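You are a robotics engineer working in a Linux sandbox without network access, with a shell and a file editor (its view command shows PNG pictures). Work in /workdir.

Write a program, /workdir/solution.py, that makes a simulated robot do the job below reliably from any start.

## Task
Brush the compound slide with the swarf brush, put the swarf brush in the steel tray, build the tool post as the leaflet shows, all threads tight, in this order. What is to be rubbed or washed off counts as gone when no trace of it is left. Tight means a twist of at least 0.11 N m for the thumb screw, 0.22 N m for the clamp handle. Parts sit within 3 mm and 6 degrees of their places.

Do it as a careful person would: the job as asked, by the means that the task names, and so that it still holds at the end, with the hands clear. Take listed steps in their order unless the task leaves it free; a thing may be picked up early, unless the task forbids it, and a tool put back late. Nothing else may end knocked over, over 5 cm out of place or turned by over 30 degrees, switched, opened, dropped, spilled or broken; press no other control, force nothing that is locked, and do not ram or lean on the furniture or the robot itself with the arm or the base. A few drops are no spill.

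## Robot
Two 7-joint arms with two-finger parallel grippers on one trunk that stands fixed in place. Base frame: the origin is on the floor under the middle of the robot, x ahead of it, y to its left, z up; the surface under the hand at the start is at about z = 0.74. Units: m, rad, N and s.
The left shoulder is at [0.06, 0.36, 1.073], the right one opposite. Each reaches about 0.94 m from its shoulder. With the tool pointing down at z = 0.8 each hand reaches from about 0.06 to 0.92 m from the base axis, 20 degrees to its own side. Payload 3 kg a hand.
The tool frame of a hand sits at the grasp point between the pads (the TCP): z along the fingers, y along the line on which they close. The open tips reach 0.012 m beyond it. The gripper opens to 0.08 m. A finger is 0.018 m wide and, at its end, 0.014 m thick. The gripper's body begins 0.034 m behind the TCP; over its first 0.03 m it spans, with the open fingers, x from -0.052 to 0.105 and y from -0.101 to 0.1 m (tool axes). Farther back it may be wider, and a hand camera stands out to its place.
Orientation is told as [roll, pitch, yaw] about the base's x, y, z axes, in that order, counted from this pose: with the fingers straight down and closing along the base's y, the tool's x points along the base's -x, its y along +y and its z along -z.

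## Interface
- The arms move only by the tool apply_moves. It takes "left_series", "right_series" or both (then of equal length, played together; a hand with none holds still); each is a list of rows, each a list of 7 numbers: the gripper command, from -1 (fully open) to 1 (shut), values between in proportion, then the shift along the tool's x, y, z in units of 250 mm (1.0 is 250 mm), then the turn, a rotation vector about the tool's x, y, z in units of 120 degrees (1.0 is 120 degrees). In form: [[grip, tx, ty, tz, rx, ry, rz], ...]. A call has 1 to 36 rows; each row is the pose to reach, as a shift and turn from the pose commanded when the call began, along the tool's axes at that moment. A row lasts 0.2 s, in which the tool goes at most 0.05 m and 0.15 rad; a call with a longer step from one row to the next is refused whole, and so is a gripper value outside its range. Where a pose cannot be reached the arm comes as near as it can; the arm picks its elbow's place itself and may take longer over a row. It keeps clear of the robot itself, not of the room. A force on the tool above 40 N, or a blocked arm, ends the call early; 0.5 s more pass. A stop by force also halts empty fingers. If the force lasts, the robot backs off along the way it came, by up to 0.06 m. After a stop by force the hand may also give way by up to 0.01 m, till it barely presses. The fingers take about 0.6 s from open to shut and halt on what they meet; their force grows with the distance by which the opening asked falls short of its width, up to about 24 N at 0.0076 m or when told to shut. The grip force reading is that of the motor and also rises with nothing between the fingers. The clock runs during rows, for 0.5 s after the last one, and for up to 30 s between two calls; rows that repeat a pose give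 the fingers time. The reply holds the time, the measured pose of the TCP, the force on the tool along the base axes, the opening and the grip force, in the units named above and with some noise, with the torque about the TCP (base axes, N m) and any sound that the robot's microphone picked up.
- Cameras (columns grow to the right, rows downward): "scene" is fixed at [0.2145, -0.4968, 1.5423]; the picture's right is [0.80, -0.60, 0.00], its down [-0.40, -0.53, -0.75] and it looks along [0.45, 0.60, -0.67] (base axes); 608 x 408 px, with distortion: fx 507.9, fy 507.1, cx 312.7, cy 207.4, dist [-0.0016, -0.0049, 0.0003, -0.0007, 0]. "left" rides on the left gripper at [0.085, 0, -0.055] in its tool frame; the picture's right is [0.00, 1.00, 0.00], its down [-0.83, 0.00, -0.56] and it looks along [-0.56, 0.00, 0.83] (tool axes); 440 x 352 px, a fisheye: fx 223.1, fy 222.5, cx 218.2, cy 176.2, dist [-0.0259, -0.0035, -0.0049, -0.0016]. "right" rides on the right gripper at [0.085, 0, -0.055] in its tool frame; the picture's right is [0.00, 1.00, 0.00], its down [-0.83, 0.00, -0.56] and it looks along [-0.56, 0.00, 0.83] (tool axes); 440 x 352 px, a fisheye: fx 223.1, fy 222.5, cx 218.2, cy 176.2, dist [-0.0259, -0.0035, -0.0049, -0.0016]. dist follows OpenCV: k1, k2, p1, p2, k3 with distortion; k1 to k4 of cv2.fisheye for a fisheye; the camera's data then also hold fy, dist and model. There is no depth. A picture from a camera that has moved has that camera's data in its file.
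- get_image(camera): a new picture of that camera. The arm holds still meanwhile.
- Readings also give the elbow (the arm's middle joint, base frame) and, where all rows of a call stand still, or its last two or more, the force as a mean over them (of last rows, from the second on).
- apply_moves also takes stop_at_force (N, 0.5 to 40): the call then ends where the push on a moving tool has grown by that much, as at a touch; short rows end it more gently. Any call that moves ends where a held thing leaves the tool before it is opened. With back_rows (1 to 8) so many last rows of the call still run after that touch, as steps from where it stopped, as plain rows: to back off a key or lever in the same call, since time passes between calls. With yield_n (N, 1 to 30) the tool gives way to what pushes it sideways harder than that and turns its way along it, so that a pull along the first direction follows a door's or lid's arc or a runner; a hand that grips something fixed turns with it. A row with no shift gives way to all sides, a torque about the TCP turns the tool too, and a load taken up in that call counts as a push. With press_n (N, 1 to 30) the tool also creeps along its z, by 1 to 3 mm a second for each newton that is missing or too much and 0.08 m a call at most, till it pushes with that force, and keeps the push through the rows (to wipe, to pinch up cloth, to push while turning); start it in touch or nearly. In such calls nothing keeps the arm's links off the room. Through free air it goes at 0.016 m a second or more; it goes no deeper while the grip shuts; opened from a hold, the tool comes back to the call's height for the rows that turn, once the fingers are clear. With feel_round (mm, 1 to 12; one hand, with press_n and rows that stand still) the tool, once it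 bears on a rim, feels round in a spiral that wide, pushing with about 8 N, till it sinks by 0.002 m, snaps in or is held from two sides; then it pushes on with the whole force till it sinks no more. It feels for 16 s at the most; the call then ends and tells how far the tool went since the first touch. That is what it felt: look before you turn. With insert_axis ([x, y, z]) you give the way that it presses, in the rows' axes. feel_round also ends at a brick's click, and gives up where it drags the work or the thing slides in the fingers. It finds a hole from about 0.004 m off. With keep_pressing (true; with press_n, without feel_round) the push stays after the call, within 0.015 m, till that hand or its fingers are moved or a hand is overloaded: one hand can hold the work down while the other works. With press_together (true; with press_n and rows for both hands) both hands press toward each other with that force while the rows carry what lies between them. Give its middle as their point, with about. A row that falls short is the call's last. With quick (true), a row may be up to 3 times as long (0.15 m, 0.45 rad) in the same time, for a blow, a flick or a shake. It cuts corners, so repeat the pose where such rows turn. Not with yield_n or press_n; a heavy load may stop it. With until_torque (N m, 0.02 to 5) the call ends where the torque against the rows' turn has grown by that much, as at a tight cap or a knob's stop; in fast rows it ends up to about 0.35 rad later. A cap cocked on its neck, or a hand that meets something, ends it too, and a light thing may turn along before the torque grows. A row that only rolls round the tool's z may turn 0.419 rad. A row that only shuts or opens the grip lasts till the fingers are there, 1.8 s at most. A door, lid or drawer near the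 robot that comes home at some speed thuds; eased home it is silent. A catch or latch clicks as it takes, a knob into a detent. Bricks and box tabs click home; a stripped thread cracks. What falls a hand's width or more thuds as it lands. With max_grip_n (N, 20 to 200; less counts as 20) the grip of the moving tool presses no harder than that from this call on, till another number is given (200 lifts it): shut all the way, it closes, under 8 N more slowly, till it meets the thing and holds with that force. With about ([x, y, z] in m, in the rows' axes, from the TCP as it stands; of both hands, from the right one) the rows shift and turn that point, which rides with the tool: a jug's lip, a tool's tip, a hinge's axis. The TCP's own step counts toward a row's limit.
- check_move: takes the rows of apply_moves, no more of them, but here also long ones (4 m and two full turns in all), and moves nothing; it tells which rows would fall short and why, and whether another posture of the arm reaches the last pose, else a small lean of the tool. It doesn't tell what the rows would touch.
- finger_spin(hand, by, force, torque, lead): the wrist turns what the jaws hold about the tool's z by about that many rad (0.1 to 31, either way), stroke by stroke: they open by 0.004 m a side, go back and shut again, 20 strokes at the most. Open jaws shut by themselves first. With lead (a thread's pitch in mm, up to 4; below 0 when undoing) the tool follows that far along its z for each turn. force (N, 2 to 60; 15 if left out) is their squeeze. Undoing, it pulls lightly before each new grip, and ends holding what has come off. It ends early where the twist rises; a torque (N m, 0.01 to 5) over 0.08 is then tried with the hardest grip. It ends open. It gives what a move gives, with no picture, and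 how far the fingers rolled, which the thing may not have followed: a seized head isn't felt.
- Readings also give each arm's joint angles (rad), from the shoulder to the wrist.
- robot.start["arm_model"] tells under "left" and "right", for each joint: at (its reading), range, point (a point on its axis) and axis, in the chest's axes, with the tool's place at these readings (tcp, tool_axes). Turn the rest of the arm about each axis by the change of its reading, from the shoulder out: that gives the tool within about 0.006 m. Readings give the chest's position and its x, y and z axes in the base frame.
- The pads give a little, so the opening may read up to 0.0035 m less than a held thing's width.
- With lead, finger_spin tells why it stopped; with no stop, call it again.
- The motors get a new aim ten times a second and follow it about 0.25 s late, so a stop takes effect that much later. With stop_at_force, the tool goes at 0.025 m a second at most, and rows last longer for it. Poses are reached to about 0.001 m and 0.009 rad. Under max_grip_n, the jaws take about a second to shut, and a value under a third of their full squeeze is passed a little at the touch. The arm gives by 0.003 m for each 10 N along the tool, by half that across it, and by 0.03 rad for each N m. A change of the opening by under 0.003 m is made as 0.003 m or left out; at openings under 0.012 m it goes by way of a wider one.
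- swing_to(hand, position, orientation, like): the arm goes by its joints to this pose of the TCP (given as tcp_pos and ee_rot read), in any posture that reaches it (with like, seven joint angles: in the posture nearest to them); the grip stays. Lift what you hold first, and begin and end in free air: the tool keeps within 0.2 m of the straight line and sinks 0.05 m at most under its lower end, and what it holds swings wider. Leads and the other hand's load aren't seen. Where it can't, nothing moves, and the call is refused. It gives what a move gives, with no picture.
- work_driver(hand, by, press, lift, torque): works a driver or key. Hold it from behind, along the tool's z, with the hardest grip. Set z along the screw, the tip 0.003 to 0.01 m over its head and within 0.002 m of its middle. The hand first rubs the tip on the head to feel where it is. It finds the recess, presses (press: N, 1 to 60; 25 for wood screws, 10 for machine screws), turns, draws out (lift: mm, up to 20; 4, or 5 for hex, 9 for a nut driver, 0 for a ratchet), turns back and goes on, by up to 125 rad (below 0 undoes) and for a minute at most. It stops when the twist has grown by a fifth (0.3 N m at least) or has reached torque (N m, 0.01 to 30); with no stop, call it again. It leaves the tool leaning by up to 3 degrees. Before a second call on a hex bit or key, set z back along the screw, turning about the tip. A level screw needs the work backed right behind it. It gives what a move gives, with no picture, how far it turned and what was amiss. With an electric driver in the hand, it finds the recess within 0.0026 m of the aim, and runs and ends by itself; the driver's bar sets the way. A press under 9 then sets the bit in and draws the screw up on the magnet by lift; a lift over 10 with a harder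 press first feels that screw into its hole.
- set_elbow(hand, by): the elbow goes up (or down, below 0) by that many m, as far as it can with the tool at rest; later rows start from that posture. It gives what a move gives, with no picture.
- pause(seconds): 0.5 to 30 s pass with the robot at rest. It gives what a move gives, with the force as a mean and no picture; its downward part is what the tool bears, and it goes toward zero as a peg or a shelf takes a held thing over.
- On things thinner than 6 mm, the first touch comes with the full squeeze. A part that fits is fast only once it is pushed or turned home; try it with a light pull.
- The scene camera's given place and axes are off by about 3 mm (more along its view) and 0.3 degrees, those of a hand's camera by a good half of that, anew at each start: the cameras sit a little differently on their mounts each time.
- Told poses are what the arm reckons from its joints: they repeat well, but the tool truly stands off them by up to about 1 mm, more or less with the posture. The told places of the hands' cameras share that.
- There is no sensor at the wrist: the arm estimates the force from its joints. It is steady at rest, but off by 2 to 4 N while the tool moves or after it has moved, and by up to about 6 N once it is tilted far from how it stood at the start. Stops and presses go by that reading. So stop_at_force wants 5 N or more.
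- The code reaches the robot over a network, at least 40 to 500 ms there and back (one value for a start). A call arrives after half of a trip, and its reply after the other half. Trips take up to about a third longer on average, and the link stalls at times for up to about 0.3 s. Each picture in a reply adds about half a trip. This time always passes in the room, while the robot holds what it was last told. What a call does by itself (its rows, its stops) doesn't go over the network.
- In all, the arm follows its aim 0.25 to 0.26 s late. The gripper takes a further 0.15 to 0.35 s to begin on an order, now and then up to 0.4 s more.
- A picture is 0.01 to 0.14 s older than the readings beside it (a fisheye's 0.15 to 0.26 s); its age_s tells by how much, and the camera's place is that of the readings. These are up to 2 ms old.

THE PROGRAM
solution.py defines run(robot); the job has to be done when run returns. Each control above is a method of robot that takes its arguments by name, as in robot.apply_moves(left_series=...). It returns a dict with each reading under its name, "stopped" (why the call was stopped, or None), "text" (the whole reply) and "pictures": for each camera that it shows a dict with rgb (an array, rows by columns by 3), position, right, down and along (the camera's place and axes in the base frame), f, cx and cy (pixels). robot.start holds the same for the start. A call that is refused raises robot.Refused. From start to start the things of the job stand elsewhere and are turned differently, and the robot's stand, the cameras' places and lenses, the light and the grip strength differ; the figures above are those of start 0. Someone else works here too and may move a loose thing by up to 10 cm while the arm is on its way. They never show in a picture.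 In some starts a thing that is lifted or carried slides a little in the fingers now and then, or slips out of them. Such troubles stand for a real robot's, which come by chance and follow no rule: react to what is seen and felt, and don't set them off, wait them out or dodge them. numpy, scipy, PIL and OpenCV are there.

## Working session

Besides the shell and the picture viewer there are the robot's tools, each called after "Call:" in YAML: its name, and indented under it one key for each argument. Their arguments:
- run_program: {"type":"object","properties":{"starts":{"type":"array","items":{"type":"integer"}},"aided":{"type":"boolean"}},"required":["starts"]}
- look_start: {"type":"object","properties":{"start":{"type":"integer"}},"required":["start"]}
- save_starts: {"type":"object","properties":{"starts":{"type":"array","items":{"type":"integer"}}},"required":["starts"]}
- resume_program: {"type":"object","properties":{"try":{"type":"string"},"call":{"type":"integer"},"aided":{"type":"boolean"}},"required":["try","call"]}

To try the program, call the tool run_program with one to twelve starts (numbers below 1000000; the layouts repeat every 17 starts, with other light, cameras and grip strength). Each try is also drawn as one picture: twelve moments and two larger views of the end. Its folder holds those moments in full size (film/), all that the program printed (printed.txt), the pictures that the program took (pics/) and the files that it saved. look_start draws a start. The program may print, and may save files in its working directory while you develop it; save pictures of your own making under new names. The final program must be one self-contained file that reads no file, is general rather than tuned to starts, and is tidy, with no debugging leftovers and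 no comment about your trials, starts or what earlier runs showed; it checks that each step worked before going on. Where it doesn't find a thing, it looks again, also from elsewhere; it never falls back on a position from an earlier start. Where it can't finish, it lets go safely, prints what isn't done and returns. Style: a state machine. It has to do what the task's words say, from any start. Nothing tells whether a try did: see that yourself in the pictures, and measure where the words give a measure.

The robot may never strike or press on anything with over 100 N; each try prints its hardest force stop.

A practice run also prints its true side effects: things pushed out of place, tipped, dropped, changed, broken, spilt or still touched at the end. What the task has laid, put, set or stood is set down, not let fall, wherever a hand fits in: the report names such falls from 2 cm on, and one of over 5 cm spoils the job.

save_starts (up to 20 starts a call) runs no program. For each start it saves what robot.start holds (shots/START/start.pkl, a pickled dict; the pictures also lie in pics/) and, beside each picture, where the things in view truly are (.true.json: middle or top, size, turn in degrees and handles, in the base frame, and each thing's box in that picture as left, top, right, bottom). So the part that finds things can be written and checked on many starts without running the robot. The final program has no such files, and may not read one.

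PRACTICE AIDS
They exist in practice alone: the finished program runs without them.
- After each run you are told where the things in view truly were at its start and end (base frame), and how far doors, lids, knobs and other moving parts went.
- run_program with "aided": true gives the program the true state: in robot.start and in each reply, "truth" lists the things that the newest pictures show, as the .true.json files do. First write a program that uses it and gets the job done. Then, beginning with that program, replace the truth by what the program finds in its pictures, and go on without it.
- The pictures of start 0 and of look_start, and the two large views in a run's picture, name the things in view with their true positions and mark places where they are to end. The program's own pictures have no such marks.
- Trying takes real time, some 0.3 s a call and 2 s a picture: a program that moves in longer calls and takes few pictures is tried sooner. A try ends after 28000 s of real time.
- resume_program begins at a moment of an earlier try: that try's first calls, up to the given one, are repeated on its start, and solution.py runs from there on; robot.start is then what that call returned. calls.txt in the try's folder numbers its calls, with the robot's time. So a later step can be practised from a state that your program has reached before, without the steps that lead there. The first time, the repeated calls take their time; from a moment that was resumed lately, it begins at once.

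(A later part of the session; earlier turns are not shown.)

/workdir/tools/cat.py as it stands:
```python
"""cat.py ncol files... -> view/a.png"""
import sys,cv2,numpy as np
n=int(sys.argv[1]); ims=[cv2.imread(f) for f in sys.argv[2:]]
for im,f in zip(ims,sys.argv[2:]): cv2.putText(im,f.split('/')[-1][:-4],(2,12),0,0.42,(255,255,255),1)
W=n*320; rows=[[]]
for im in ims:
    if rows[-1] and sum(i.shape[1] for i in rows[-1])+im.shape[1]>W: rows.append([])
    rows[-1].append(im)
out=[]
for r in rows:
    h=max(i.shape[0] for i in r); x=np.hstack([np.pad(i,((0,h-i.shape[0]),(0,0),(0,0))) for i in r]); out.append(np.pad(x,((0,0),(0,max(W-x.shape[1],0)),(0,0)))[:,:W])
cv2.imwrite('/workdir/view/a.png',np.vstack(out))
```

```bash
cd /workdir; grep -B14 "SETBACK.*collar does" runs/032_start48/log.txt | grep -v -E "confirm|truth comp|reached"| cut -c1-150; grep -A22 "FIT spacing" runs/032_start48/log.txt | tail -20 | grep -E "pick|sank|pushed"|cut -c1-150;  echo; grep -B16 -E "SETBACK.*(given way|does not go)" runs/032_start49/log.txt | grep -v -E "reached"| cut -c1-130; grep -h -A1 "drop goal" runs/03[12]*/log.txt >/dev/null; grep -c peck runs/032*/log.txt
```

```text
[795 1812s]      truth spacing collar err [ 1.1  0.  -0.4] tilt 90/90 yaw 178/-1.0 z 0.752 
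[795 1812s] pick spacing collar right cost 5.16 at pick 1.86 flaw 0.8 arrival 2.5 tilt 45.06 grasp [-5.3  0.   8.8] [ 0.71  0.   -0.71] 24.0 37.1
[800 1822s] grip spacing collar 22.9 for 24.0 [-1.8  1.   0.8]
[801 1824s] drop goal 2.63 [771.28 134.42 833.99] tilt 45.01 run 0 lift 0
[803 1830s] hold spacing collar kept 0.41 slid 0.39 [-0.41 -0.34 -3.37]  opening 22.9
[803 1830s]      truth spacing collar err [0.9 1.  0.3] tilt 0/1 yaw -0/19.0 z 0.873 
[805 1839s] sank stopped in row 26  [0.28 0.39 5.79] [-2.3 -1.6  0.4] 22.9
[806 1842s] pushed [0.28 0.29 5.19] [-1.4 -1.9 11.2]
[807 1845s] sank stopped in row 9 ( [ 0.08 -0.02  5.18] [-1.1 -1.7  0.9] 22.9
[808 1848s] pushed [ 0.08 -0.01  5.09] [-1.8 -2.1 10.6]
[809 1850s] sank stopped in row 9 ( [ 0.08 -0.02  5.08] [-2.3 -1.7  0.6] 22.9
[809 1850s] SETBACK the spacing collar does not go down to its place
--
[860 1966s]      truth spacing collar err [ 1.   0.8 -0.4] tilt 90/90 yaw 141/-29.0 z 0.767 
[860 1966s] pick spacing collar right cost 5.94 at pick 1.27 flaw 1.14 arrival 3.52 tilt 45.0 grasp [-5.3  0.   8.8] [ 0.71  0.   -0.71] 24.0 37.1
[865 1977s] grip spacing collar 22.9 for 24.0 [-2.8 -1.3  0.8]
[866 1979s] drop goal 3.58 [771.05 134.37 833.97] tilt 45.01 run 0 lift 0
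[868 1985s] hold spacing collar kept 0.37 slid 0.37 [-0.16  0.02  0.34]  opening 22.7
[868 1985s]      truth spacing collar err [ 0.7  0.4 -0.3] tilt 0/1 yaw -0/15.0 z 0.873 
[870 1993s] sank stopped in row 23  [ 0.86 -0.01  4.88] [-0.7 -1.1  1.3] 22.7
[871 1996s] pushed [0.46 0.08 5.08] [ 0.4 -2.7 12.1]
[872 1998s] sank stopped in row 9 ( [-0.14 -0.22  5.38] [ 0.5 -1.5  1.4] 22.7
[873 2002s] pushed [-0.05 -0.21  5.18] [ 0.6 -2.8 11. ]
[874 2004s] sank stopped in row 7 ( [0.05 0.09 5.08] [ 0.8 -2.3  1.3] 22.7
[874 2004s] SETBACK the spacing collar does not go down to its place
[924 2119s] pick spacing collar left cost 6.61 at pick 3.02 flaw 1.85 arrival 1.68 tilt 53.0 grasp [-5.42  0.   10.69] [ 0.6  0.  -0.8] 24.0 37.1
[937 2163s] sank stopped in row 27  [ 0.72 -1.05  2.85] [ 0.8 -0.4  2. ] 22.9
[944 2174s] pick clamp handle right cost 3.36 at pick 0.2 flaw 0.04 arrival 3.02 tilt 20.06 grasp [-3.75  0.   10.75] [ 0.5   0.   -0.87] 28.0 41.1

[544 1339s]      truth thumb screw err [-0.6 -0.   0.3] tilt 0/0 yaw 88/88.0 z 0.825 
[544 1339s] ==== FIT thumb screw real 2063s
[544 1339s] pick thumb screw right cost 3.47 at pick 1.53 flaw 0.81 arrival 1.0 tilt 35.28 grasp [-6.36  0.    6.36] [ 0.71  0.   
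[552 1360s] confirm thumb screw 0.69 0.72 [-0.21  0.02 -0.    0.02  0.01  0.34]
[552 1360s]      truth thumb screw err [-0.5  0.1  0. ] tilt 80/80 yaw -171/-27.0 z 0.762 
[552 1360s] pick thumb screw right cost 3.34 at pick 1.12 flaw 0.82 arrival 1.35 tilt 28.31 grasp [-7.09  0.    5.54] [ 0.79  0.  
[557 1371s] grip thumb screw 16.8 for 18.0 [-2.6  0.6  4.2]
[558 1373s] drop goal 1.66 [791.95 105.98 844.68] tilt 52.06 run 0 lift 0
[561 1382s] hold thumb screw kept 0.11 slid 0.28 [0.24 0.91 0.23]  opening 16.8
[561 1382s]      truth thumb screw err [0.2 0.2 1.1] tilt 0/0 yaw 43/-147.0 z 0.856 
[561 1382s] confirm tool turret 0.57 0.01 [ 0.31  0.28  0.01 -0.01  0.   -0.32]
[561 1382s]      truth tool turret err [ 0.   0.6 -0. ] tilt 0/0 yaw 88/-2.0 z 0.802 
[563 1392s] sank stopped in row 28  [0.48 0.04 0.79] [-1.8  0.8  2.9] 16.8
[564 1392s] hold thumb screw kept -0.3 slid -0.06 [  0.37  -3.5  -42.45] SLID opening 16.8
[564 1392s]      truth thumb screw err [5.6 5.6 9.8] tilt 43/0 yaw 43/-147.0 z 0.83 
[564 1392s] SETBACK the thumb screw has given way in the fingers
--
[743 1839s] peck [-0.24 -0.33 -0.2 ] [ 0.  -0.2  4.9] None
[744 1842s] peck [ 0.03 -0.43 -0.9 ] [1.5 0.5 3.7] None
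[745 1844s] peck [-0.69 -0.72 -0.5 ] [1.2 1.2 4.4] None
[746 1846s] peck [-0.62 -0.84 -0.4 ] [-0.1 -0.8  2.9] None
[747 1849s] peck [-0.04 -0.6  -0.2 ] [ 2.  -0.2  2.9] None
[748 1851s] peck [-0.07 -0.6  -0.3 ] [0.4 0.  3.3] None
[749 1854s] peck [-0.38 -0.55 -0.5 ] [0.6 2.3 5.9] None
[750 1856s] peck [-0.18 -0.69 -0.2 ] [1.1 0.1 3. ] None
[751 1858s] peck [-0.59 -0.75 -0.5 ] [-0.6 -1.5  3.8] None
[752 1861s] peck [-0.36 -1.06 -0.3 ] [-0.1  0.7  3.9] None
[753 1863s] peck [-0.42 -0.24 -2.9 ] [1.7 0.7 0.1] None
[754 1867s] sank stopped in row 15  [-0.12  0.36  5.9 ] [0.4 1.4 0.2] 16.4
[755 1870s] pushed [-0.02  0.06  5.9 ] [0.4 1.8 1. ]
[756 1872s] sank stopped in row 5 ( [-0.32  0.15  5.9 ] [1.4 0.9 1.4] 16.4
[757 1875s] pushed [-0.53  0.25  5.9 ] [1.7 1.  1.5]
[758 1877s] sank stopped in row 6 ( [-0.62  0.06  5.9 ] [1.7 0.4 0.9] 16.4
[758 1877s] SETBACK the thumb screw does not go down to its place
runs/032_start40/log.txt:0
runs/032_start41/log.txt:20
runs/032_start42/log.txt:1
runs/032_start45/log.txt:18
runs/032_start46/log.txt:8
runs/032_start47/log.txt:1
runs/032_start48/log.txt:0
runs/032_start49/log.txt:48
```

```bash
cd /workdir; echo "end pinch:"; grep -h -E "grip thumb screw .* for 44" runs/03[12]*/log.txt | cut -c1-60 | tr '\n' ';'; echo; for r in 41 42 45 46 47 49; do echo == $r; awk '/peck/{n++; next} {if(n){print "   PECKS", n; print prev3; print prev2; print prev1; print $0; n=0}} /hold|truth (thumb|index|spac|thrust|centre|clamp)|sank/{prev3=prev2; prev2=prev1; prev1=$0}' runs/032_start$r/log.txt | cut -c1-130; done; python3 tools/cat.py 4 runs/032_start49/v0561_hold* runs/032_start49/v0564_hold* runs/032_start49/v07[0-3]*_hold* 
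```

```text
end pinch:
[547 1410s] grip thumb screw 41.3 for 44.0 [-0.7 -0.3  0.1];[530 1198s] grip thumb screw 41.5 for 44.0 [-0.8  0.7  0.6];[519 1183s] grip thumb screw 10.8 for 44.0 [-2.9  2.2  5. ];[640 1484s] grip thumb screw 11.1 for 44.0 [-4.   1.1  4. ];[609 1415s] grip thumb screw 41.7 for 44.0 [-1.   0.2  0.3];[375 844s] grip thumb screw 10.8 for 44.0 [ 2.3  2.7 11. ];[422 943s] grip thumb screw 10.8 for 44.0 [-0.9  0.4  7.1];[628 1420s] grip thumb screw 10.8 for 44.0 [0.5 1.7 9.7];
== 41
   PECKS 8
[138 349s] hold index pin kept 0.23 slid 0.44 [ 0.15  0.38 -3.98]  opening 6.7
[138 349s]      truth index pin err [ 0.5  2.7 -0.1] tilt 0/1 yaw -76/-153.0 z 0.859 
[140 355s] sank stopped in row 14  [ 0.29 -0.01 12.2 ] [-1.3 -0.3  1.6] 6.7
[149 376s] sank stopped in row 16  [-0.24 -0.23  0.  ] [-1.2 -0.5  2. ] 6.7
   PECKS 8
[837 1922s] hold thrust washer kept 0.41 slid 0.43 [-0.42  0.09  0.1 ]  opening 24.6
[837 1922s]      truth thrust washer err [-1.7  1.3  0.4] tilt 0/0 yaw -1/-105.0 z 0.869 
[839 1928s] sank stopped in row 14  [ 0.06 -0.8  26.33] [ 1.  -0.8  1.4] 24.6
[848 1951s] sank stopped in row 25  [-0.03  0.28 -1.97] [-1.2  0.4  0.2] 24.6
   PECKS 4
[872 1992s] hold spacing collar kept 0.18 slid 0.53 [-0.28 -0.35  6.43]  opening 23.2
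[872 1992s]      truth spacing collar err [-0.1  1.6 -0.6] tilt 0/6 yaw -0/51.0 z 0.873 
[874 1998s] sank stopped in row 16  [-0.03  0.46 21.96] [-1.7 -0.9 -0.2] 23.2
[879 2011s] sank stopped in row 20  [-0.56 -0.05 -0.04] [-2.6  0.7  0.9] 23.2
== 42
   PECKS 1
[587 1255s] hold thrust washer kept 0.38 slid 0.39 [-0.12 -0.02 -0.19]  opening 24.2
[587 1255s]      truth thrust washer err [-0.9  0.4  0.2] tilt 0/0 yaw 0/-75.0 z 0.869 
[589 1261s] sank stopped in row 14  [-0.17  0.03 24.58] [-0.6 -0.4 -0.2] 24.2
[591 1268s] sank stopped in row 22  [ 0.17 -0.08 -2.02] [ 0.2 -0.1  1.7] 24.2
== 45
   PECKS 4
[626 1441s] hold spacing collar kept 0.36 slid 0.4 [-0.3  -0.34  0.59]  opening 22.9
[626 1441s]      truth spacing collar err [-0.8 -0.2 -0.1] tilt 0/180 yaw 89/-101.0 z 0.873 
[628 1447s] sank stopped in row 15  [ 0.12 -0.12 24.09] [-2.5  1.6  1.9] 22.9
[633 1461s] sank stopped in row 23  [ 0.23  0.14 -0.01] [0.1 0.4 1.1] 22.9
   PECKS 14
[707 1652s] hold clamp handle kept 0.37 slid 0.38 [-0.17 -0.06 -0.96]  opening 27.5
[707 1652s]      truth clamp handle err [-0.2 -0.6 -0.5] tilt 0/1 yaw -166/-166.0 z 0.893 
[709 1659s] sank stopped in row 15  [-0.61 -0.29  2.59] [-1.7 -1.3 -1.4] 27.5
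[727 1700s] sank stopped in row 7 ( [ 0.73 -0.03 -0.41] [-0.3 -0.8 -0.6] 27.5
== 46
   PECKS 8
[490 1240s] hold thumb screw kept 0.15 slid 0.27 [-0.04  0.32 -3.63]  opening 16.8
[490 1240s]      truth thumb screw err [-1.  -1.1 -0.7] tilt 0/4 yaw 73/-94.0 z 0.858 
[492 1247s] sank stopped in row 14  [-0.04 -0.59 13.68] [-1.5 -1.4  0. ] 16.8
[501 1270s] sank stopped in row 12  [ 0.21  0.57 -0.01] [-0.2  0.7 -2.6] 16.8
== 47
   PECKS 1
[140 331s] hold index pin kept -0.0 slid -0.0 [ 0. -0. -0.] SLID opening 6.6
[140 331s]      truth index pin err [0.4 0.2 0.2] tilt 0/0 yaw -45/-56.0 z 0.815 
[142 337s] sank stopped in row 15  [-0.07 -0.28 11.61] [-0.9  0.4  0. ] 6.6
[144 343s] sank stopped in row 16  [ 0.03 -0.1   0.41] [-1.2  0.4  0.9] 6.6
== 49
   PECKS 1
[52 134s] hold thumb screw kept 0.12 slid 0.65 [ 0.83  0.85 -0.02]  opening 16.8
[52 134s]      truth thumb screw err [ 0.2 -0.4  1. ] tilt 0/3 yaw -165/-174.0 z 0.804 
[54 140s] sank stopped in row 10  [-0.14  0.17 16.92] [-4.2  0.9  2.7] 16.8
[56 147s] sank stopped in row 20  [-0.36  0.07  1.32] [-3.3  2.2  3.6] 16.8
   PECKS 11
[143 368s] hold index pin kept -0.0 slid 0.01 [ -9.89  -3.63 -23.4 ]  opening 6.6
[143 368s]      truth index pin err [-1.3  0.1  0.9] tilt 0/0 yaw -45/151.0 z 0.815 
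[145 374s] sank stopped in row 12  [-0.27  0.45 13.  ] [0.4 0.8 0.4] 6.6
[157 405s] sank stopped in row 15  [ 0.65 -0.09  1.21] [0.6 1.6 3.1] 6.6
   PECKS 12
[581 1428s] hold thumb screw kept 0.01 slid 0.26 [ 2.95  4.01 -3.9 ] SLID opening 16.4
[581 1428s]      truth thumb screw err [-0.6  2.8 -0.1] tilt 3/5 yaw 90/-102.0 z 0.803 
[583 1434s] sank stopped in row 13  [-0.11 -0.27 15.93] [-1.3  0.6  2.7] 16.4
[596 1467s] sank stopped in row 16  [ 0.49  0.73 -0.17] [-1.1  2.3  1.9] 16.4
   PECKS 2
[654 1593s] hold thumb screw kept 0.34 slid 0.4 [-0.61 -0.21  1.25]  opening 16.8
[654 1593s]      truth thumb screw err [-0.2  0.3 -0.6] tilt 0/0 yaw 177/-89.0 z 0.86 
[656 1600s] sank stopped in row 14  [-0.27 -0.08 13.24] [ 1.2 -0.6  1.4] 16.8
[659 1608s] sank stopped in row 16  [ 0.68 -0.03 -0.06] [-0.5  0.3  1.6] 16.8
   PECKS 20
[731 1809s] hold thumb screw kept 0.24 slid 0.41 [ 4.92  6.77 -2.23] SLID opening 16.4
[731 1809s]      truth thumb screw err [1.6 3.5 5.6] tilt 0/3 yaw -124/180.0 z 0.852 
[733 1815s] sank stopped in row 7 ( [ 0.12 -0.23 20.29] [ 1.3 -1.9  1.6] 16.4
[754 1867s] sank stopped in row 15  [-0.12  0.36  5.9 ] [0.4 1.4 0.2] 16.4
   PECKS 1
[766 1891s] hold thumb screw kept 0.06 slid 0.27 [ 4.02  8.01 -6.56] SLID opening 16.4
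[766 1891s]      truth thumb screw err [1.4 3.  4.8] tilt 1/2 yaw -135/168.0 z 0.799 
[768 1896s] sank stopped in row 7 ( [-0.35 -0.14 20.76] [1.2 2.2 0.3] 16.4
[770 1903s] sank stopped in row 19  [0.03 0.55 4.86] [2.2 0.4 1.2] 16.4
   PECKS 1
[1008 2500s] hold spacing collar kept 0.26 slid 0.37 [-0.8  -0.3   0.85]  opening 23.0
[1008 2500s]      truth spacing collar err [-0.2 -0.4  0.5] tilt 0/180 yaw -0/119.0 z 0.872 
[1010 2507s] sank stopped in row 13  [-0.37  0.05 23.54] [-1.6  0.   2.3] 23.0
[1012 2512s] sank stopped in row 8 ( [ 0.78  0.05 14.84] [-2.9 -1.3  0.9] 23.0
```

View /workdir/view/a.png

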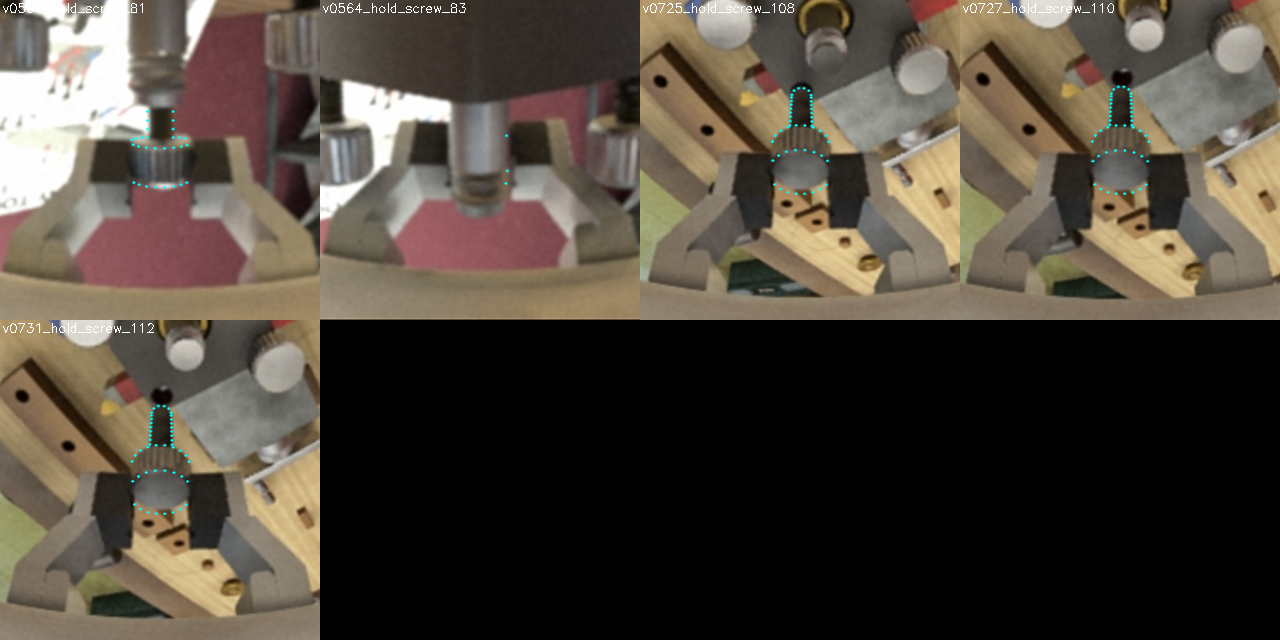

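```bash
cd /workdir && ls src tools && wc -l src/* && cat src/k*
```

```text
src:
a_geometry.py
b_things.py
c_camera.py
d_fit.py
e_hand.py
f_find.py
g_arm.py
h_plan.py
i_bench.py
j_eyes.py
k_work.py
l_job.py

tools:
__pycache__
build.py
cam.py
cat.py
dev.py
ed.py
ex.py
holds.py
hooks.py
lg.sh
mc.py
meas.py
mv.py
plan.py
show.py
sw.py
track.py
truth.py
turns.py
   245 src/a_geometry.py
   137 src/b_things.py
   150 src/c_camera.py
    91 src/d_fit.py
    32 src/e_hand.py
   286 src/f_find.py
   241 src/g_arm.py
   276 src/h_plan.py
   139 src/i_bench.py
   158 src/j_eyes.py
   338 src/k_work.py
   294 src/l_job.py
  2387 total


# ---------------------------------------------------------------- taking, placing and turning

DOWN = turn('y', 180)
SURVEY_LANES = {'left': (260, 130, 0), 'right': (-390, -260, -130)}
PITCH, MOST_TWIST = 1.5, 0.6
# Where else to try when a part lands on a rim: along the line of sight, which is less sure, and across it.
PECKS = np.array(sorted(((1.15 * (x + y % 2 / 2), y) for x in range(-6, 7) for y in range(-3, 4)),
                        key=lambda at: np.hypot(at[0], 1.4 * at[1]))[1:61])


def spiral(hand, middle, angle, pitch=0.0):
    """Poses that turn the hand clockwise about the vertical through a point, sinking by the pitch for each turn."""
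    angles = np.linspace(0, angle, int(abs(angle) // (21 if hand[2, 2] < -0.9999 else 8)) + 2)[1:]
    return [shift(z=-pitch * part / 360) @ twirled(hand, middle, -part) for part in angles]


def clockwise(first, second):
    """The angle, from -90 on, by which the second direction lies clockwise of the first when seen from above."""
    return (np.degrees(np.arctan2(first[1], first[0]) - np.arctan2(second[1], second[0])) + 90) % 360 - 90


class Worker:
    """Works on the bench with one arm at a time, while the other one waits aside."""

    def __init__(self, robot):
        self.arms = [Arm(robot, 'left'), Arm(robot, 'right')]
        self.out, self.bench = list(self.arms), None

    def park(self, arm):
        if arm in self.out:
            terrain = self.bench.terrain(arm.load) if self.bench else Terrain(arm.pose[:3, 3], [])
            arm.travel(shift(470, 500 if arm.side == 'left' else -500, 1060) @ DOWN, terrain, 60)
            self.out.remove(arm)

    def use(self, arm):
        for other in self.arms:
            if other is not arm:
                self.park(other)
        self.out = [arm]

    def look(self, arm):
        view = arm.view()
        view.expect(self.bench.scene())
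        return view

    def look_from(self, arm, pose):
        """A view from this pose, or from one higher up and nearer the shoulder where that is needed."""
        inward, terrain = unit((arm.chain.points[0] - pose[:3, 3]) * (1, 1, 0)), self.bench.terrain()
        poses = np.array([arm.raised(shift(*inward * way) @ pose, terrain) for way in range(0, 200, 20)])
        arm.travel(poses[np.argmin(arm.chain.solve(poses)[1] + 0.25 * np.arange(len(poses)))], terrain, 60)
        return self.look(arm)

    def look_around(self, aside):
        """Views of the whole bench from its near and from its far side, with their lanes shifted aside."""
        views = []
        for arm in sorted(self.arms, key=lambda arm: arm not in self.out):
            self.use(arm)
            arm.set_opening(WIDE_OPEN)
            lanes = SURVEY_LANES[arm.side]
            poses = [shift(-85, y + aside, 135) @ DOWN for y in lanes]
            poses += [shift(17, y + aside, 130) @ turn('y', -15) @ turn('z', 180) @ DOWN for y in lanes[::-1]]
            views += [self.look_from(arm, self.bench.board.pose @ pose) for pose in poses]
        return views

    def look_over(self, arm, hand):
        """Views of what is before the hand at this pose: from above on either side, and from close by."""
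        side = np.sign(dot(hand[:3, 1], arm.pose[:3, 3] - hand[:3, 3]) + 1e-9)
        poses = [shift(z=80) @ hand @ shift(y=80 * way) for way in (side, -side)]
        return [self.look_from(arm, pose) for pose in poses + [shift(z=25) @ hand @ shift(z=-BACK_OFF)]]

    def locate(self, thing, views):
        if not confirm(self.bench, thing, views):
            raise Setback(f'the {thing.kind.name} is no longer where it was')

    def take(self, thing, route):
        """Look at the thing closely, grip it and lift it clear; returns the arm that holds it."""
        pick = route.pick(thing)
        self.use(pick.arm)
        pick.arm.set_opening(max(pick.opening, 40))
        self.locate(thing, self.look_over(pick.arm, pick.hand))
        pick = route.pick(thing)
        arm = pick.arm
        self.reach(arm, pick.hand, pick.opening)
        arm.set_opening(0)
        trace('grip', thing.kind.name, arm.opening, 'for', pick.width, arm.force)
        missed = point_in(inv(arm.pose), pick.hand[:3, 3]) * (1, 0, 1)
        arm.square = arm.holds(pick.width)
        if not arm.square and (arm.opening < 3 or abs(arm.opening - pick.width) > 8 or not arm.feel(shift(z=6) @ arm.pose, 2, 16)):
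            raise Setback(f'the {thing.kind.name} is not between the fingers as meant')
        arm.load, arm.width = thing, pick.width if arm.square else arm.opening + 1
        arm.hold = arm.grasped = shift(*missed) @ pick.hold
        arm.move(shift(z=12) @ arm.pose, arm.raised(arm.pose, route.terrain, 20), stride=12)
        self.feel_load(arm)
        return arm

    def reach(self, arm, hand, opening):
        """Bring the opened fingers in along their length."""
        self.use(arm)
        before, terrain = hand @ shift(z=-BACK_OFF), self.bench.terrain()
        arm.set_opening(opening)
        arm.travel(arm.raised(before, terrain), terrain, 20)
        arm.move(before, stride=20)
        arm.feel(hand, 3, TOUCH + 2)
        trace('reached', arm.stopped or '', point_in(inv(arm.pose), hand[:3, 3]))
        if arm.short_of(hand) > 2.5:
            raise Setback('the fingers do not get round the thing')

    @staticmethod
    def feel_load(arm):
        if abs(arm.opening + 1 - arm.width) > 4:
            raise Setback(f'the {arm.load.kind.name} has slipped in the fingers')

    def check_load(self, arm):
        """Make sure that the load is still held, and see how; returns the view."""
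        self.feel_load(arm)
        view = self.look(arm)
        check_hold(self.bench, arm, view)
        return view

    def carry(self, arm, route):
        """Bring the load over the place where it is best put, and make sure of both; returns the drop."""
        def hand():
            return shift(*drop.place.anchor.pose[:3, :3] @ drop.place.aside) @ drop.pose @ inv(arm.hold)

        drop = route.drop(arm)
        for _ in range(3):
            planned = hand()
            arm.travel(arm.raised(planned, route.terrain), route.terrain, 20)
            view = self.check_load(arm)
            if drop.place.anchor is not self.bench.board:
                self.locate(drop.place.anchor, [view])
            change = step_between(planned, hand())
            if norm(change[:3]) < 3 and norm(change[3:]) < 0.08:
                break
            drop = route.drop(arm)
        return drop

    def bring(self, thing, goal, doubt):
        """Take a thing to its goal, by way of stops if need be; returns the arm, which still holds it, and the drop."""
        for _ in range(4):
            terrain = self.bench.terrain(thing)
            route = Route(thing.kind, goal, self.bench.stops(thing, terrain), terrain, self.arms, doubt)
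            arm = next((arm for arm in self.arms if arm.load is thing), None) or self.take(thing, route)
            drop = self.deliver(arm, route)
            if drop.place is goal:
                return arm, drop
            self.leave(arm, drop)
        raise Setback(f'no hold is found to bring the {thing.kind.name} to its place')

    def deliver(self, arm, route):
        """Carry the load on and, unless it is to work there, let it down; if it misses at first, look once more."""
        drop = self.carry(arm, route)
        if not drop.place.reaches and not self.lower(arm, drop, insist=False):
            drop = self.carry(arm, route)
            self.lower(arm, drop, insist=True)
        return drop

    def lower(self, arm, drop, insist):
        """Let the load down until it bears at its place, feeling for the way in where it catches above that.

        Unless told to insist, it gives up, and tells so, if the load lands on the first rim.
        """
        place, goal = drop.place, drop.pose @ inv(arm.hold)
        start, free = shift(*place.anchor.pose[:3, :3] @ place.aside) @ goal, max(place.catches, default=8) + 7
        arm.move(*(shift(z=height) @ start for height in (max(arm.pose[2, 3] - goal[2, 3], free), free + 12, free)))
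        if any(place.aside):
            self.slide_in(arm, shift(z=2.5) @ start, shift(z=2.5) @ goal)
        across = unit(goal[:3, 1] * (1, 1, 0))
        shifts = iter([shift(*aside) for aside in PECKS @ [np.cross(across, UP), across]])
        twirls = iter([twirled(np.eye(4), drop.pose[:3, 3], way * angle) for angle in (2, 4, 6, 8) for way in (1, -1)])
        aim, jams, home = goal, 0, drop.lift + (3.5 if place.catches else 15)
        while (height := self.sink(arm, aim, place.catches)) > home or drop.run and not self.thread_on(arm, drop.run):
            rims = [catch for catch in place.catches if -6 < height - catch < (np.inf if catch == place.catches[0] else 3)]
            if rims and rims[0] == place.catches[0] and not insist:
                return False
            if rims:
                changes = twirls if place.keyed and rims[0] == place.catches[-1] else shifts
                aim = self.peck(arm, (change @ goal for change in changes), height)
            elif place.catches and (jams := jams + 1) < 3:
                arm.feel(shift(z=max(height - 8, -2)) @ aim, 0.7, 2 * TOUCH)
                trace('pushed', (arm.pose - aim)[:3, 3], arm.force)
            else:
                raise Setback(f'the {arm.load.kind.name} does not go down to its place')
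        if place.catches and not drop.run:
            self.check_load(arm)
            off, tilt = norm(arm.load.place - drop.pose[:3, 3]), angle_between(arm.load.pose[:3, 2], drop.pose[:3, 2])
            if off > drop.lift + 7 or tilt > 20:
                raise Setback(f'the {arm.load.kind.name} has given way in the fingers')
        return True

    @staticmethod
    def slide_in(arm, start, end):
        arm.feel(start, 4)
        arm.feel(end, 1.5)
        trace('slid in', arm.stopped, (arm.pose - end)[:3, 3], arm.force)
        if arm.short_of(end) > 2.5:
            raise Setback(f'the {arm.load.kind.name} does not go into its slot')

    @staticmethod
    def sink(arm, aim, catches):
        """Go down, slowest past the catches, until the load bears or is past the aim; returns the height over that."""
        heights = [arm.pose[2, 3] - aim[2, 3]]
        while heights[-1] > -4:
            heights.append(heights[-1] - (0.7 if any(-3 < heights[-1] - catch < 5 for catch in (*catches, 0)) else 2.2))
        arm.play([shift(z=height) @ aim for height in heights + heights[-1:]], stop_at_force=TOUCH)
        trace('sank', (arm.stopped or 'free')[:18], (arm.pose - aim)[:3, 3], arm.force, arm.opening)
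        return arm.pose[2, 3] - aim[2, 3]

    @staticmethod
    def peck(arm, aims, height):
        """Try the aims gently in turn, from a rim at this height; returns the first at which the load goes in."""
        for aim in aims:
            lifted = shift(z=aim[2, 3] + height + 2 - arm.pose[2, 3]) @ arm.pose
            poses = [lifted] * 2 + [shift(z=height + above) @ aim for above in (2, 2, 0.5, -1, -2.2, -2.2)]
            arm.play(poses, stop_at_force=3 * TOUCH)
            trace('peck', (arm.pose - aim)[:3, 3] - height * UP, arm.force, arm.stopped)
            if arm.pose[2, 3] - aim[2, 3] < height - 1.6:
                return aim
        raise Setback(f'the {arm.load.kind.name} does not find its way in')

    def thread_on(self, arm, run):
        """Turn the load by the run, and tell whether it then withstands a light pull; if not, turn it back."""
        start, middle = arm.pose, arm.load.place
        self.stroke(arm, middle, run)
        lifted = shift(z=5) @ arm.pose
        caught = not arm.feel(lifted, 0.7) and arm.short_of(lifted) > 2.5
        trace('pulled', caught, arm.short_of(lifted), arm.force)
        if not caught:
            arm.move(lifted, shift(z=5) @ start)
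        return caught

    @staticmethod
    def let_go(arm, opening):
        arm.set_opening(opening)
        arm.load = None
        arm.move(arm.pose @ shift(z=-BACK_OFF), stride=10, slack=10)

    def leave(self, arm, drop):
        thing = arm.load
        self.let_go(arm, drop.opening)
        thing.pose = drop.pose

    def put_away(self, arm, doubt):
        """Set the load down at a stop, or, if it is not held as it should be, by touch on a bare spot."""
        thing, terrain = arm.load, self.bench.terrain(arm.load)
        arm.move(arm.raised(arm.pose, terrain, 10), stride=10, slack=30)
        stops = self.bench.stops(thing, terrain)
        try:
            self.feel_load(arm)
            self.leave(arm, self.deliver(arm, Route(thing.kind, stops[0], stops[1:], terrain, self.arms, doubt)))
        except Setback:
            spots = apply(self.bench.board.pose, self.bench.bare_spots(terrain))
            spot = min(spots, key=lambda spot: norm(spot - arm.chain.points[0]))
            hand = shift(*spot) @ turn('z', heading(arm.pose @ DOWN)) @ DOWN
            arm.travel(arm.raised(hand, terrain, 60), terrain, 20)
            arm.feel(hand, 2.5)
            self.let_go(arm, arm.opening + 12)

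    def look_at_swarf(self, arm, vantage, terrain):
        slide = self.bench.the(SLIDE)
        arm.travel(arm.raised(slide.pose @ vantage, terrain), terrain, 60)
        view = self.check_load(arm)
        self.locate(slide, [view])
        view.expect(self.bench.scene())
        return swarf_grain(slide, view)

    @staticmethod
    def sweep(arm, drop, deeper):
        """One bout of strokes to and fro over the swarf."""
        slide, terrain = drop.place.anchor, drop.route.terrain
        middle = shift(z=drop.lift - deeper) @ drop.local @ inv(arm.hold)
        arm.travel(arm.raised(slide.pose @ middle, terrain), terrain, 20)
        arm.move(slide.pose @ middle, stride=10, slack=10)
        arm.move(*[slide.pose @ shift(*corner) @ middle for corner in [*STROKES, (0, 0)]], stride=16, slack=10)
        arm.move(shift(z=40) @ arm.pose, stride=16, slack=20)

    def plan_grip(self, part, doubt, threaded=False):
        """How to take a part that is fitted, and how far it can be turned then."""
        grasps = grasps_of(part.kind)
        upright = (grasps.poses[:, 2, 2] < -0.78) & (grasps.widths == grasps.widths[0])
        grasps = Grasps(grasps.poses[upright], grasps.widths[upright], grasps.costs[upright])
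        place = Place(part, SPINS if threaded else symmetries(part.kind), threaded=threaded)
        table = Table(place, grasps, self.bench.terrain(part), self.arms)
        costs = table.costs + (grasps.costs + doubt(*table.costs.shape[:2]))[..., None]
        costs += [[[2 * (arm not in self.out)]] for arm in self.arms]
        cost, index = cheapest(costs)
        if np.isinf(cost):
            raise Setback(f'no way is found to grip the {part.kind.name}')
        opening = np.roll(table.openings[index[1]], -index[2])[:table.runs[index] + 1].min()
        trace('plan stroke', self.arms[index[0]].side, cost, 'tilt', angle_between(table.hands[index[1:]][:3, 2], -UP), 'run', 15 * table.runs[index], 'opening', opening, grasps.poses[index[1]][:3, 3], heading(grasps.poses[index[1]]))
        pick = Pick(self.arms[index[0]], table.hands[index[1:]], opening, inv(grasps.poses[index[1]]), grasps.widths[0])
        return pick, 15 * table.runs[index]

    @staticmethod
    def grip_anew(pick, part, turned=0.0):
        """Shut the fingers at the pick, to which they go back, opened, if they have turned a round part from there."""
        arm, back = pick.arm, spiral(pick.hand, part.place, turned)[::-1] if turned else []
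        arm.follow([*back, pick.hand, pick.hand], 4, [pick.opening] * (len(back) + 1) + [0])
        trace('grip', part.kind.name, arm.opening, arm.force)
        if not arm.holds(pick.width):
            raise Setback(f'the {part.kind.name} is not between the fingers as meant')

    @staticmethod
    def stroke(arm, middle, run, twist=MOST_TWIST):
        """Turn the hand about a point by the run, or until it is resisted with the twist; returns the angle."""
        start = arm.pose
        arm.play(spiral(start, middle, run, PITCH), until_torque=twist)
        trace('stroke', twist, run, clockwise(start[:3, 1], arm.pose[:3, 1]), 'torque', arm.torque, 'force', arm.force)
        return clockwise(start[:3, 1], arm.pose[:3, 1])

    def nudge(self, part, pose, doubt):
        """Grip a fitted part and slide it the little way to this pose."""
        pick, _ = self.plan_grip(part, doubt)
        self.reach(pick.arm, pick.hand, pick.opening)
        self.grip_anew(pick, part)
        pick.arm.feel(pose @ inv(part.pose) @ pick.hand, 1, 2 * TOUCH)
        self.bench.move(part, pose)
        self.let_go(pick.arm, pick.opening)

    def plan_crank(self, handle, doubt):
        """The arm, and the slant of its hand, whose shut fingers best go all round with the handle's ball."""
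        slants = np.array([spun @ turn('y', tilt) @ DOWN for spun in SPINS for tilt in range(-36, 37, 9)])
        hands = np.array([shift(*point_in(handle.pose @ spun, HANDLE_BALL)) @ slants for spun in SPINS[::2]])
        costs = appraise(hands.reshape(-1, 4, 4), np.zeros(12 * len(slants)), self.bench.terrain(handle), self.arms)[0]
        costs = costs.reshape(len(self.arms), 12, -1).max(1)
        cost, (arm, slant) = cheapest(costs + doubt(*costs.shape))
        if np.isinf(cost):
            raise Setback('no way is found to turn the clamp handle')
        trace('plan crank', self.arms[arm].side, cost, slants[slant][:3, 2], slants[slant][:3, 0])
        return self.arms[arm], slants[slant]

    def look_at_post(self):
        """Views of the tool post from the near side, by the arm that is at work."""
        arm, middle = self.out[0], self.bench.the(TURRET).place
        arm.set_opening(WIDE_OPEN)
        return [self.look_from(arm, shift(*middle + (-30, way, 110)) @ turn('z', -way / 2) @ DOWN) for way in (70, 0, -70)]
```

```bash
cd /workdir && cat src/l*
```

```text
# ---------------------------------------------------------------- the job

class State(Enum):
    ORIENT = auto()
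    SURVEY = auto()
    SECURE = auto()
    BRUSH = auto()
    STOW = auto()
    FIT = auto()
    ALIGN = auto()
    SCREW_DOWN = auto()
    CLAMP = auto()
    INSPECT = auto()
    RECOVER = auto()
    FINISH = auto()
    DONE = auto()


class Job(Worker):
    """The state machine: each state's method does its step, checks it and names the next state."""
    TRIES = 6

    def __init__(self, robot):
        super().__init__(robot)
        self.robot = robot
        self.brushed = self.stowed = False
        self.secured, self.aligned, self.tight, self.turned = set(), set(), set(), Counter()
        self.setbacks, self.chance = Counter(), np.random.default_rng(0)
        self.surveys = 0
        self.swarf = self.vantage = self.unproven = None
        self.faults = []

    def run(self):
        state = State.ORIENT
        while state is not State.DONE:
            try:
                enter(self, state)
                state = getattr(self, state.name.lower())()
            except Setback as setback:
                print(f'{state.name.lower()}: {setback}')
                trace('SETBACK', setback)
                self.setbacks[self.stage()] += 1
                state = State.RECOVER if self.tries() <= self.TRIES + 1 else State.DONE
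        self.report()

    def stage(self):
        return self.brushed, self.stowed, len(self.secured), len(self.tight), self.bench and self.open_seat()

    def tries(self):
        return self.setbacks[self.stage()]

    def doubt(self, *shape):
        """Chance costs, so that what has failed is not tried in just the same way again."""
        return self.chance.uniform(0, min(self.tries(), 2), shape)

    def open_seat(self):
        """The first seat whose part is missing or loose."""
        return next((seat for seat in SEATS if seat not in self.bench.fitted or seat.twist and seat not in self.tight), None)

    def leaning(self):
        """The screws that lie against an edge, off which they may slip and roll away."""
        tilts = {screw: angle_between(screw.pose[:3, 2], UP) for screw in self.bench.spare(SCREW)}
        return [screw for screw, tilt in tilts.items()
                if screw not in self.secured and min(abs(tilt - rest) for rest in SCREW.rests) > 5]

    def due(self):
        seat = self.open_seat()
        if self.leaning():
            return State.SECURE
        if not self.brushed:
            return State.BRUSH
        if not self.stowed:
            return State.STOW
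        if not seat:
            return State.INSPECT
        if seat in self.bench.fitted:
            return State.CLAMP if seat.kind is HANDLE else State.SCREW_DOWN
        return State.ALIGN if seat.clamps and seat.clamps not in self.aligned else State.FIT

    def prove(self, views):
        """Count the part that was last put in as fitted only if the views show it in its seat."""
        seat, part = self.unproven
        left = max(1 - self.turned[seat] / seat.turns, 0) if seat.twist else 0
        seated = shift(z=seat.short * left) @ self.bench.seat_pose(seat)
        poses = [seated]
        if part.kind is HANDLE:
            poses = [seated @ turn('z', heading(inv(seated) @ part.pose)), on_stand(HANDLE, seated, views)[0]]
        allowed = 2.5 if part.kind in (RED_TOOL, BLUE_TOOL) else 1.3 if part.kind is TURRET else 0.95
        self.bench.fitted.pop(seat, None)
        if misfit(self.bench, part, poses, views) < allowed:
            self.bench.fitted[seat] = part
            self.unproven = self.unproven if seat.twist else None
        return seat in self.bench.fitted

    def prove_from(self, arm):
        """Prove the part from where the hand is, and from either side of that if it must be."""
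        seat, part = self.unproven
        above, views = arm.pose, [self.look_from(arm, arm.pose)]
        if seat in self.bench.fitted:
            self.locate(self.bench.the(TURRET), views)
        if not self.prove(views):
            arm.set_opening(WIDE_OPEN)
            if not self.prove(views + [self.look_from(arm, shift(z=30) @ above @ shift(y=way)) for way in (60, -60)]):
                raise Setback(f'the {part.kind.name} does not sit in its place')

    def orient(self):
        if self.tries():
            for arm in self.arms:
                self.park(arm)
        self.bench = find_bench([arm.view(None if self.tries() else self.robot.start['pictures'][arm.side]) for arm in self.arms])
        return State.SURVEY

    def survey(self):
        views = self.look_around((0, 45, -45)[self.surveys % 3])
        if not self.surveys:
            calibrate(self.bench, views, self.arms)
        if self.unproven:
            seat, part = self.unproven
            nearest = nearest_views(views, part.place, 4)
            confirm(self.bench, self.bench.the(seat.carrier), nearest)
            if not self.prove(nearest):
                self.unproven, self.turned[seat] = None, 0
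        find_things(self.bench, views, self.arms)
        for arm in self.arms:
            arm.offset = shift(*arm.pads)
        self.surveys += 1
        return self.due()

    def secure(self):
        screw = self.leaning()[0]
        holes = self.bench.stands(screw)
        if holes and self.tries() < 3:
            self.leave(*self.bring(screw, holes[0], self.doubt))
        self.secured.add(screw)
        return self.due()

    def brush(self):
        """Sweep ever deeper until two looks in a row find no swarf, or only the slide's own pattern stays."""
        brush, slide = self.bench.the(BRUSH), self.bench.the(SLIDE)
        arm, drop = self.bring(brush, self.bench.sweep(self.bench.terrain(brush)), self.doubt)
        terrain = drop.route.terrain
        if self.swarf is None:
            points = apply(slide.pose, SWARF + [(x, y, 0.5) for x in ticks(40, 12) for y in ticks(34, 12)])
            self.vantage = inv(slide.pose) @ arm.vantage(points, terrain)
            self.swarf = self.look_at_swarf(arm, self.vantage, terrain)
        left = [1.0]
        for deeper in DIPS:
            drop = drop.route.drop(arm)
            if drop.place is not drop.route.goal:
                raise Setback('the swarf brush has turned in the fingers')
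            self.sweep(arm, drop, deeper)
            left.append(swarf_left(self.swarf, self.look_at_swarf(arm, self.vantage, terrain)))
            if max(left[-2:]) < 0.3:
                break
        if left[-1] > 0.6 or left[-2] - left[-1] > 0.3:
            raise Setback('some swarf does not come off')
        self.brushed = True
        return self.due()

    def stow(self):
        brush = self.bench.the(BRUSH)
        arm, drop = self.bring(brush, self.bench.tray_place(), self.doubt)
        self.leave(arm, drop)
        self.locate(brush, [self.look_from(arm, shift(z=70) @ arm.pose)])
        if not self.bench.in_tray(brush):
            raise Setback('the swarf brush does not lie in the tray')
        self.stowed = True
        return self.due()

    def fit(self):
        seat = self.open_seat()
        parts = self.bench.spare(seat.kind)
        if not parts:
            raise Setback(f'no {seat.kind.name} is found')
        part = parts[self.tries() // 2 % len(parts)]
        arm, drop = self.bring(part, self.bench.goal(seat), self.doubt)
        self.unproven, self.turned[seat] = (seat, part), drop.run / 360
        self.let_go(arm, drop.opening)
        self.prove_from(arm)
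        return self.due()

    def align(self):
        """Bring the part that is about to be clamped back to its place, off which screwing may have shaken it."""
        seat = next(seat for seat in SEATS if seat.kind is self.open_seat().clamps)
        part = self.bench.fitted[seat]
        for limit in (0.4, 0.5, 0.7):
            views = self.look_at_post()
            if seat.carrier is TURRET:
                self.locate(self.bench.the(TURRET), views)
            off = misfit(self.bench, part, [self.bench.seat_pose(seat)], views)
            if off < limit or off < 1 and self.tries():
                self.aligned.add(seat.kind)
                return self.due()
            if np.isinf(off):
                del self.bench.fitted[seat]
                break
            self.nudge(part, self.bench.seat_pose(seat), self.doubt)
        raise Setback(f'the {part.kind.name} does not stay in its place')

    def screw_down(self):
        """Give a screw all its turns and a little more, and go on until two strokes in a row are resisted at once."""
        seat, screw = self.unproven
        screw.pose = shift(z=self.bench.seat_pose(seat)[2, 3] + 2 - screw.place[2]) @ screw.pose
        pick, run = self.plan_grip(screw, self.doubt, threaded=True)
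        self.reach(pick.arm, pick.hand, pick.opening)
        angle = resisted = 0
        while resisted < 2:
            beyond = self.turned[seat] - seat.turns
            if beyond > 2:
                self.turned[seat] = seat.turns
                raise Setback('the thumb screw does not get tight')
            self.grip_anew(pick, screw, angle)
            angle = self.stroke(pick.arm, screw.place, run, seat.twist if beyond > 0.1 else MOST_TWIST)
            resisted = resisted + 1 if angle < 26 else 0
            self.turned[seat] += (angle - 2) / 360
        self.let_go(pick.arm, pick.opening)
        return self.tightened(pick.arm)

    def clamp(self):
        """Push the handle round by its ball, at last in small steps, until it bears well over the twist asked for."""
        seat, handle = self.unproven
        arm, slant = self.plan_crank(handle, self.doubt)

        def behind_ball(angle):
            return shift(*point_in(handle.pose @ turn('z', 18 - angle), HANDLE_BALL) + UP) @ slant

        self.reach(arm, behind_ball(-20), 0)
        pushes, enough = [0.0], seat.twist * 1000 / HANDLE_BALL[0] + 4
        while min(pushes[-2:]) < enough:
            left = 360 * (seat.turns - self.turned[seat])
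            if left < -400:
                self.turned[seat] = seat.turns
                raise Setback('the clamp handle does not get tight')
            rows = int(np.clip((left - 30) / 3.5, 1, 30)) if max(pushes[-4:]) < 5.5 else 1
            free = arm.play([behind_ball(3.5 * row) for row in [*range(1, rows + 1), rows]], stop_at_force=enough + 1)
            angle = clockwise(behind_ball(0)[:3, 3] - handle.place, (arm.aim @ arm.offset)[:3, 3] - handle.place)
            handle.pose = handle.pose @ turn('z', -angle) @ shift(z=-seat.short / seat.turns * angle / 360)
            self.turned[seat] += angle / 360
            pushes.append(dot(arm.force, handle.pose[:3, 1]) if free else enough)
            trace('crank', self.turned[seat], heading(handle.pose), pushes[-1], arm.force, free)
        arm.move(behind_ball(-15))
        self.let_go(arm, 0)
        return self.tightened(arm)

    def tightened(self, arm):
        """Count a thread as tight once its part is also seen to have gone all the way down."""
        seat, _ = self.unproven
        self.turned[seat] = seat.turns
        self.prove_from(arm)
        self.tight.add(seat)
        self.unproven = None
        return self.due()

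    def inspect(self):
        """See that the later steps have left the earlier parts in their places."""
        views = self.look_at_post()
        for seat, part in self.bench.fitted.items():
            if TURRET in (seat.kind, seat.carrier) and misfit(self.bench, part, [self.bench.seat_pose(seat)], views) > 1:
                self.faults.append(f'keep the {part.kind.name} in its place')
        return State.FINISH

    def recover(self):
        """Empty the hands and take them off the work."""
        for arm in self.out:
            arm.rest()
            holding = arm.asked == 0 and arm.opening > 1
            if holding and arm.load and arm.load not in (self.unproven or ()):
                self.put_away(arm, self.doubt)
            elif holding:
                self.let_go(arm, arm.opening + 5)
            elif self.bench:
                arm.load = None
                arm.feel(arm.pose @ shift(z=-BACK_OFF), 5, 15)
        if self.tries() >= self.TRIES:
            return State.FINISH
        return State.SURVEY if self.bench else State.ORIENT

    def finish(self):
        for arm in self.arms:
            self.park(arm)
        return State.DONE

    def report(self):
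        fitted = self.bench.fitted if self.bench else {}
        undone = ['brush the compound slide'] * (not self.brushed) + ['put the swarf brush in the tray'] * (not self.stowed)
        undone += [f'fit the {seat.kind.name}' for seat in SEATS if seat not in fitted]
        undone += [f'tighten the {seat.kind.name}' for seat in SEATS if seat.twist and seat not in self.tight]
        print('Not done: ' + '; '.join(undone + self.faults) if undone or self.faults else 'The job is done.')


def run(robot):
    Job(robot).run()
```

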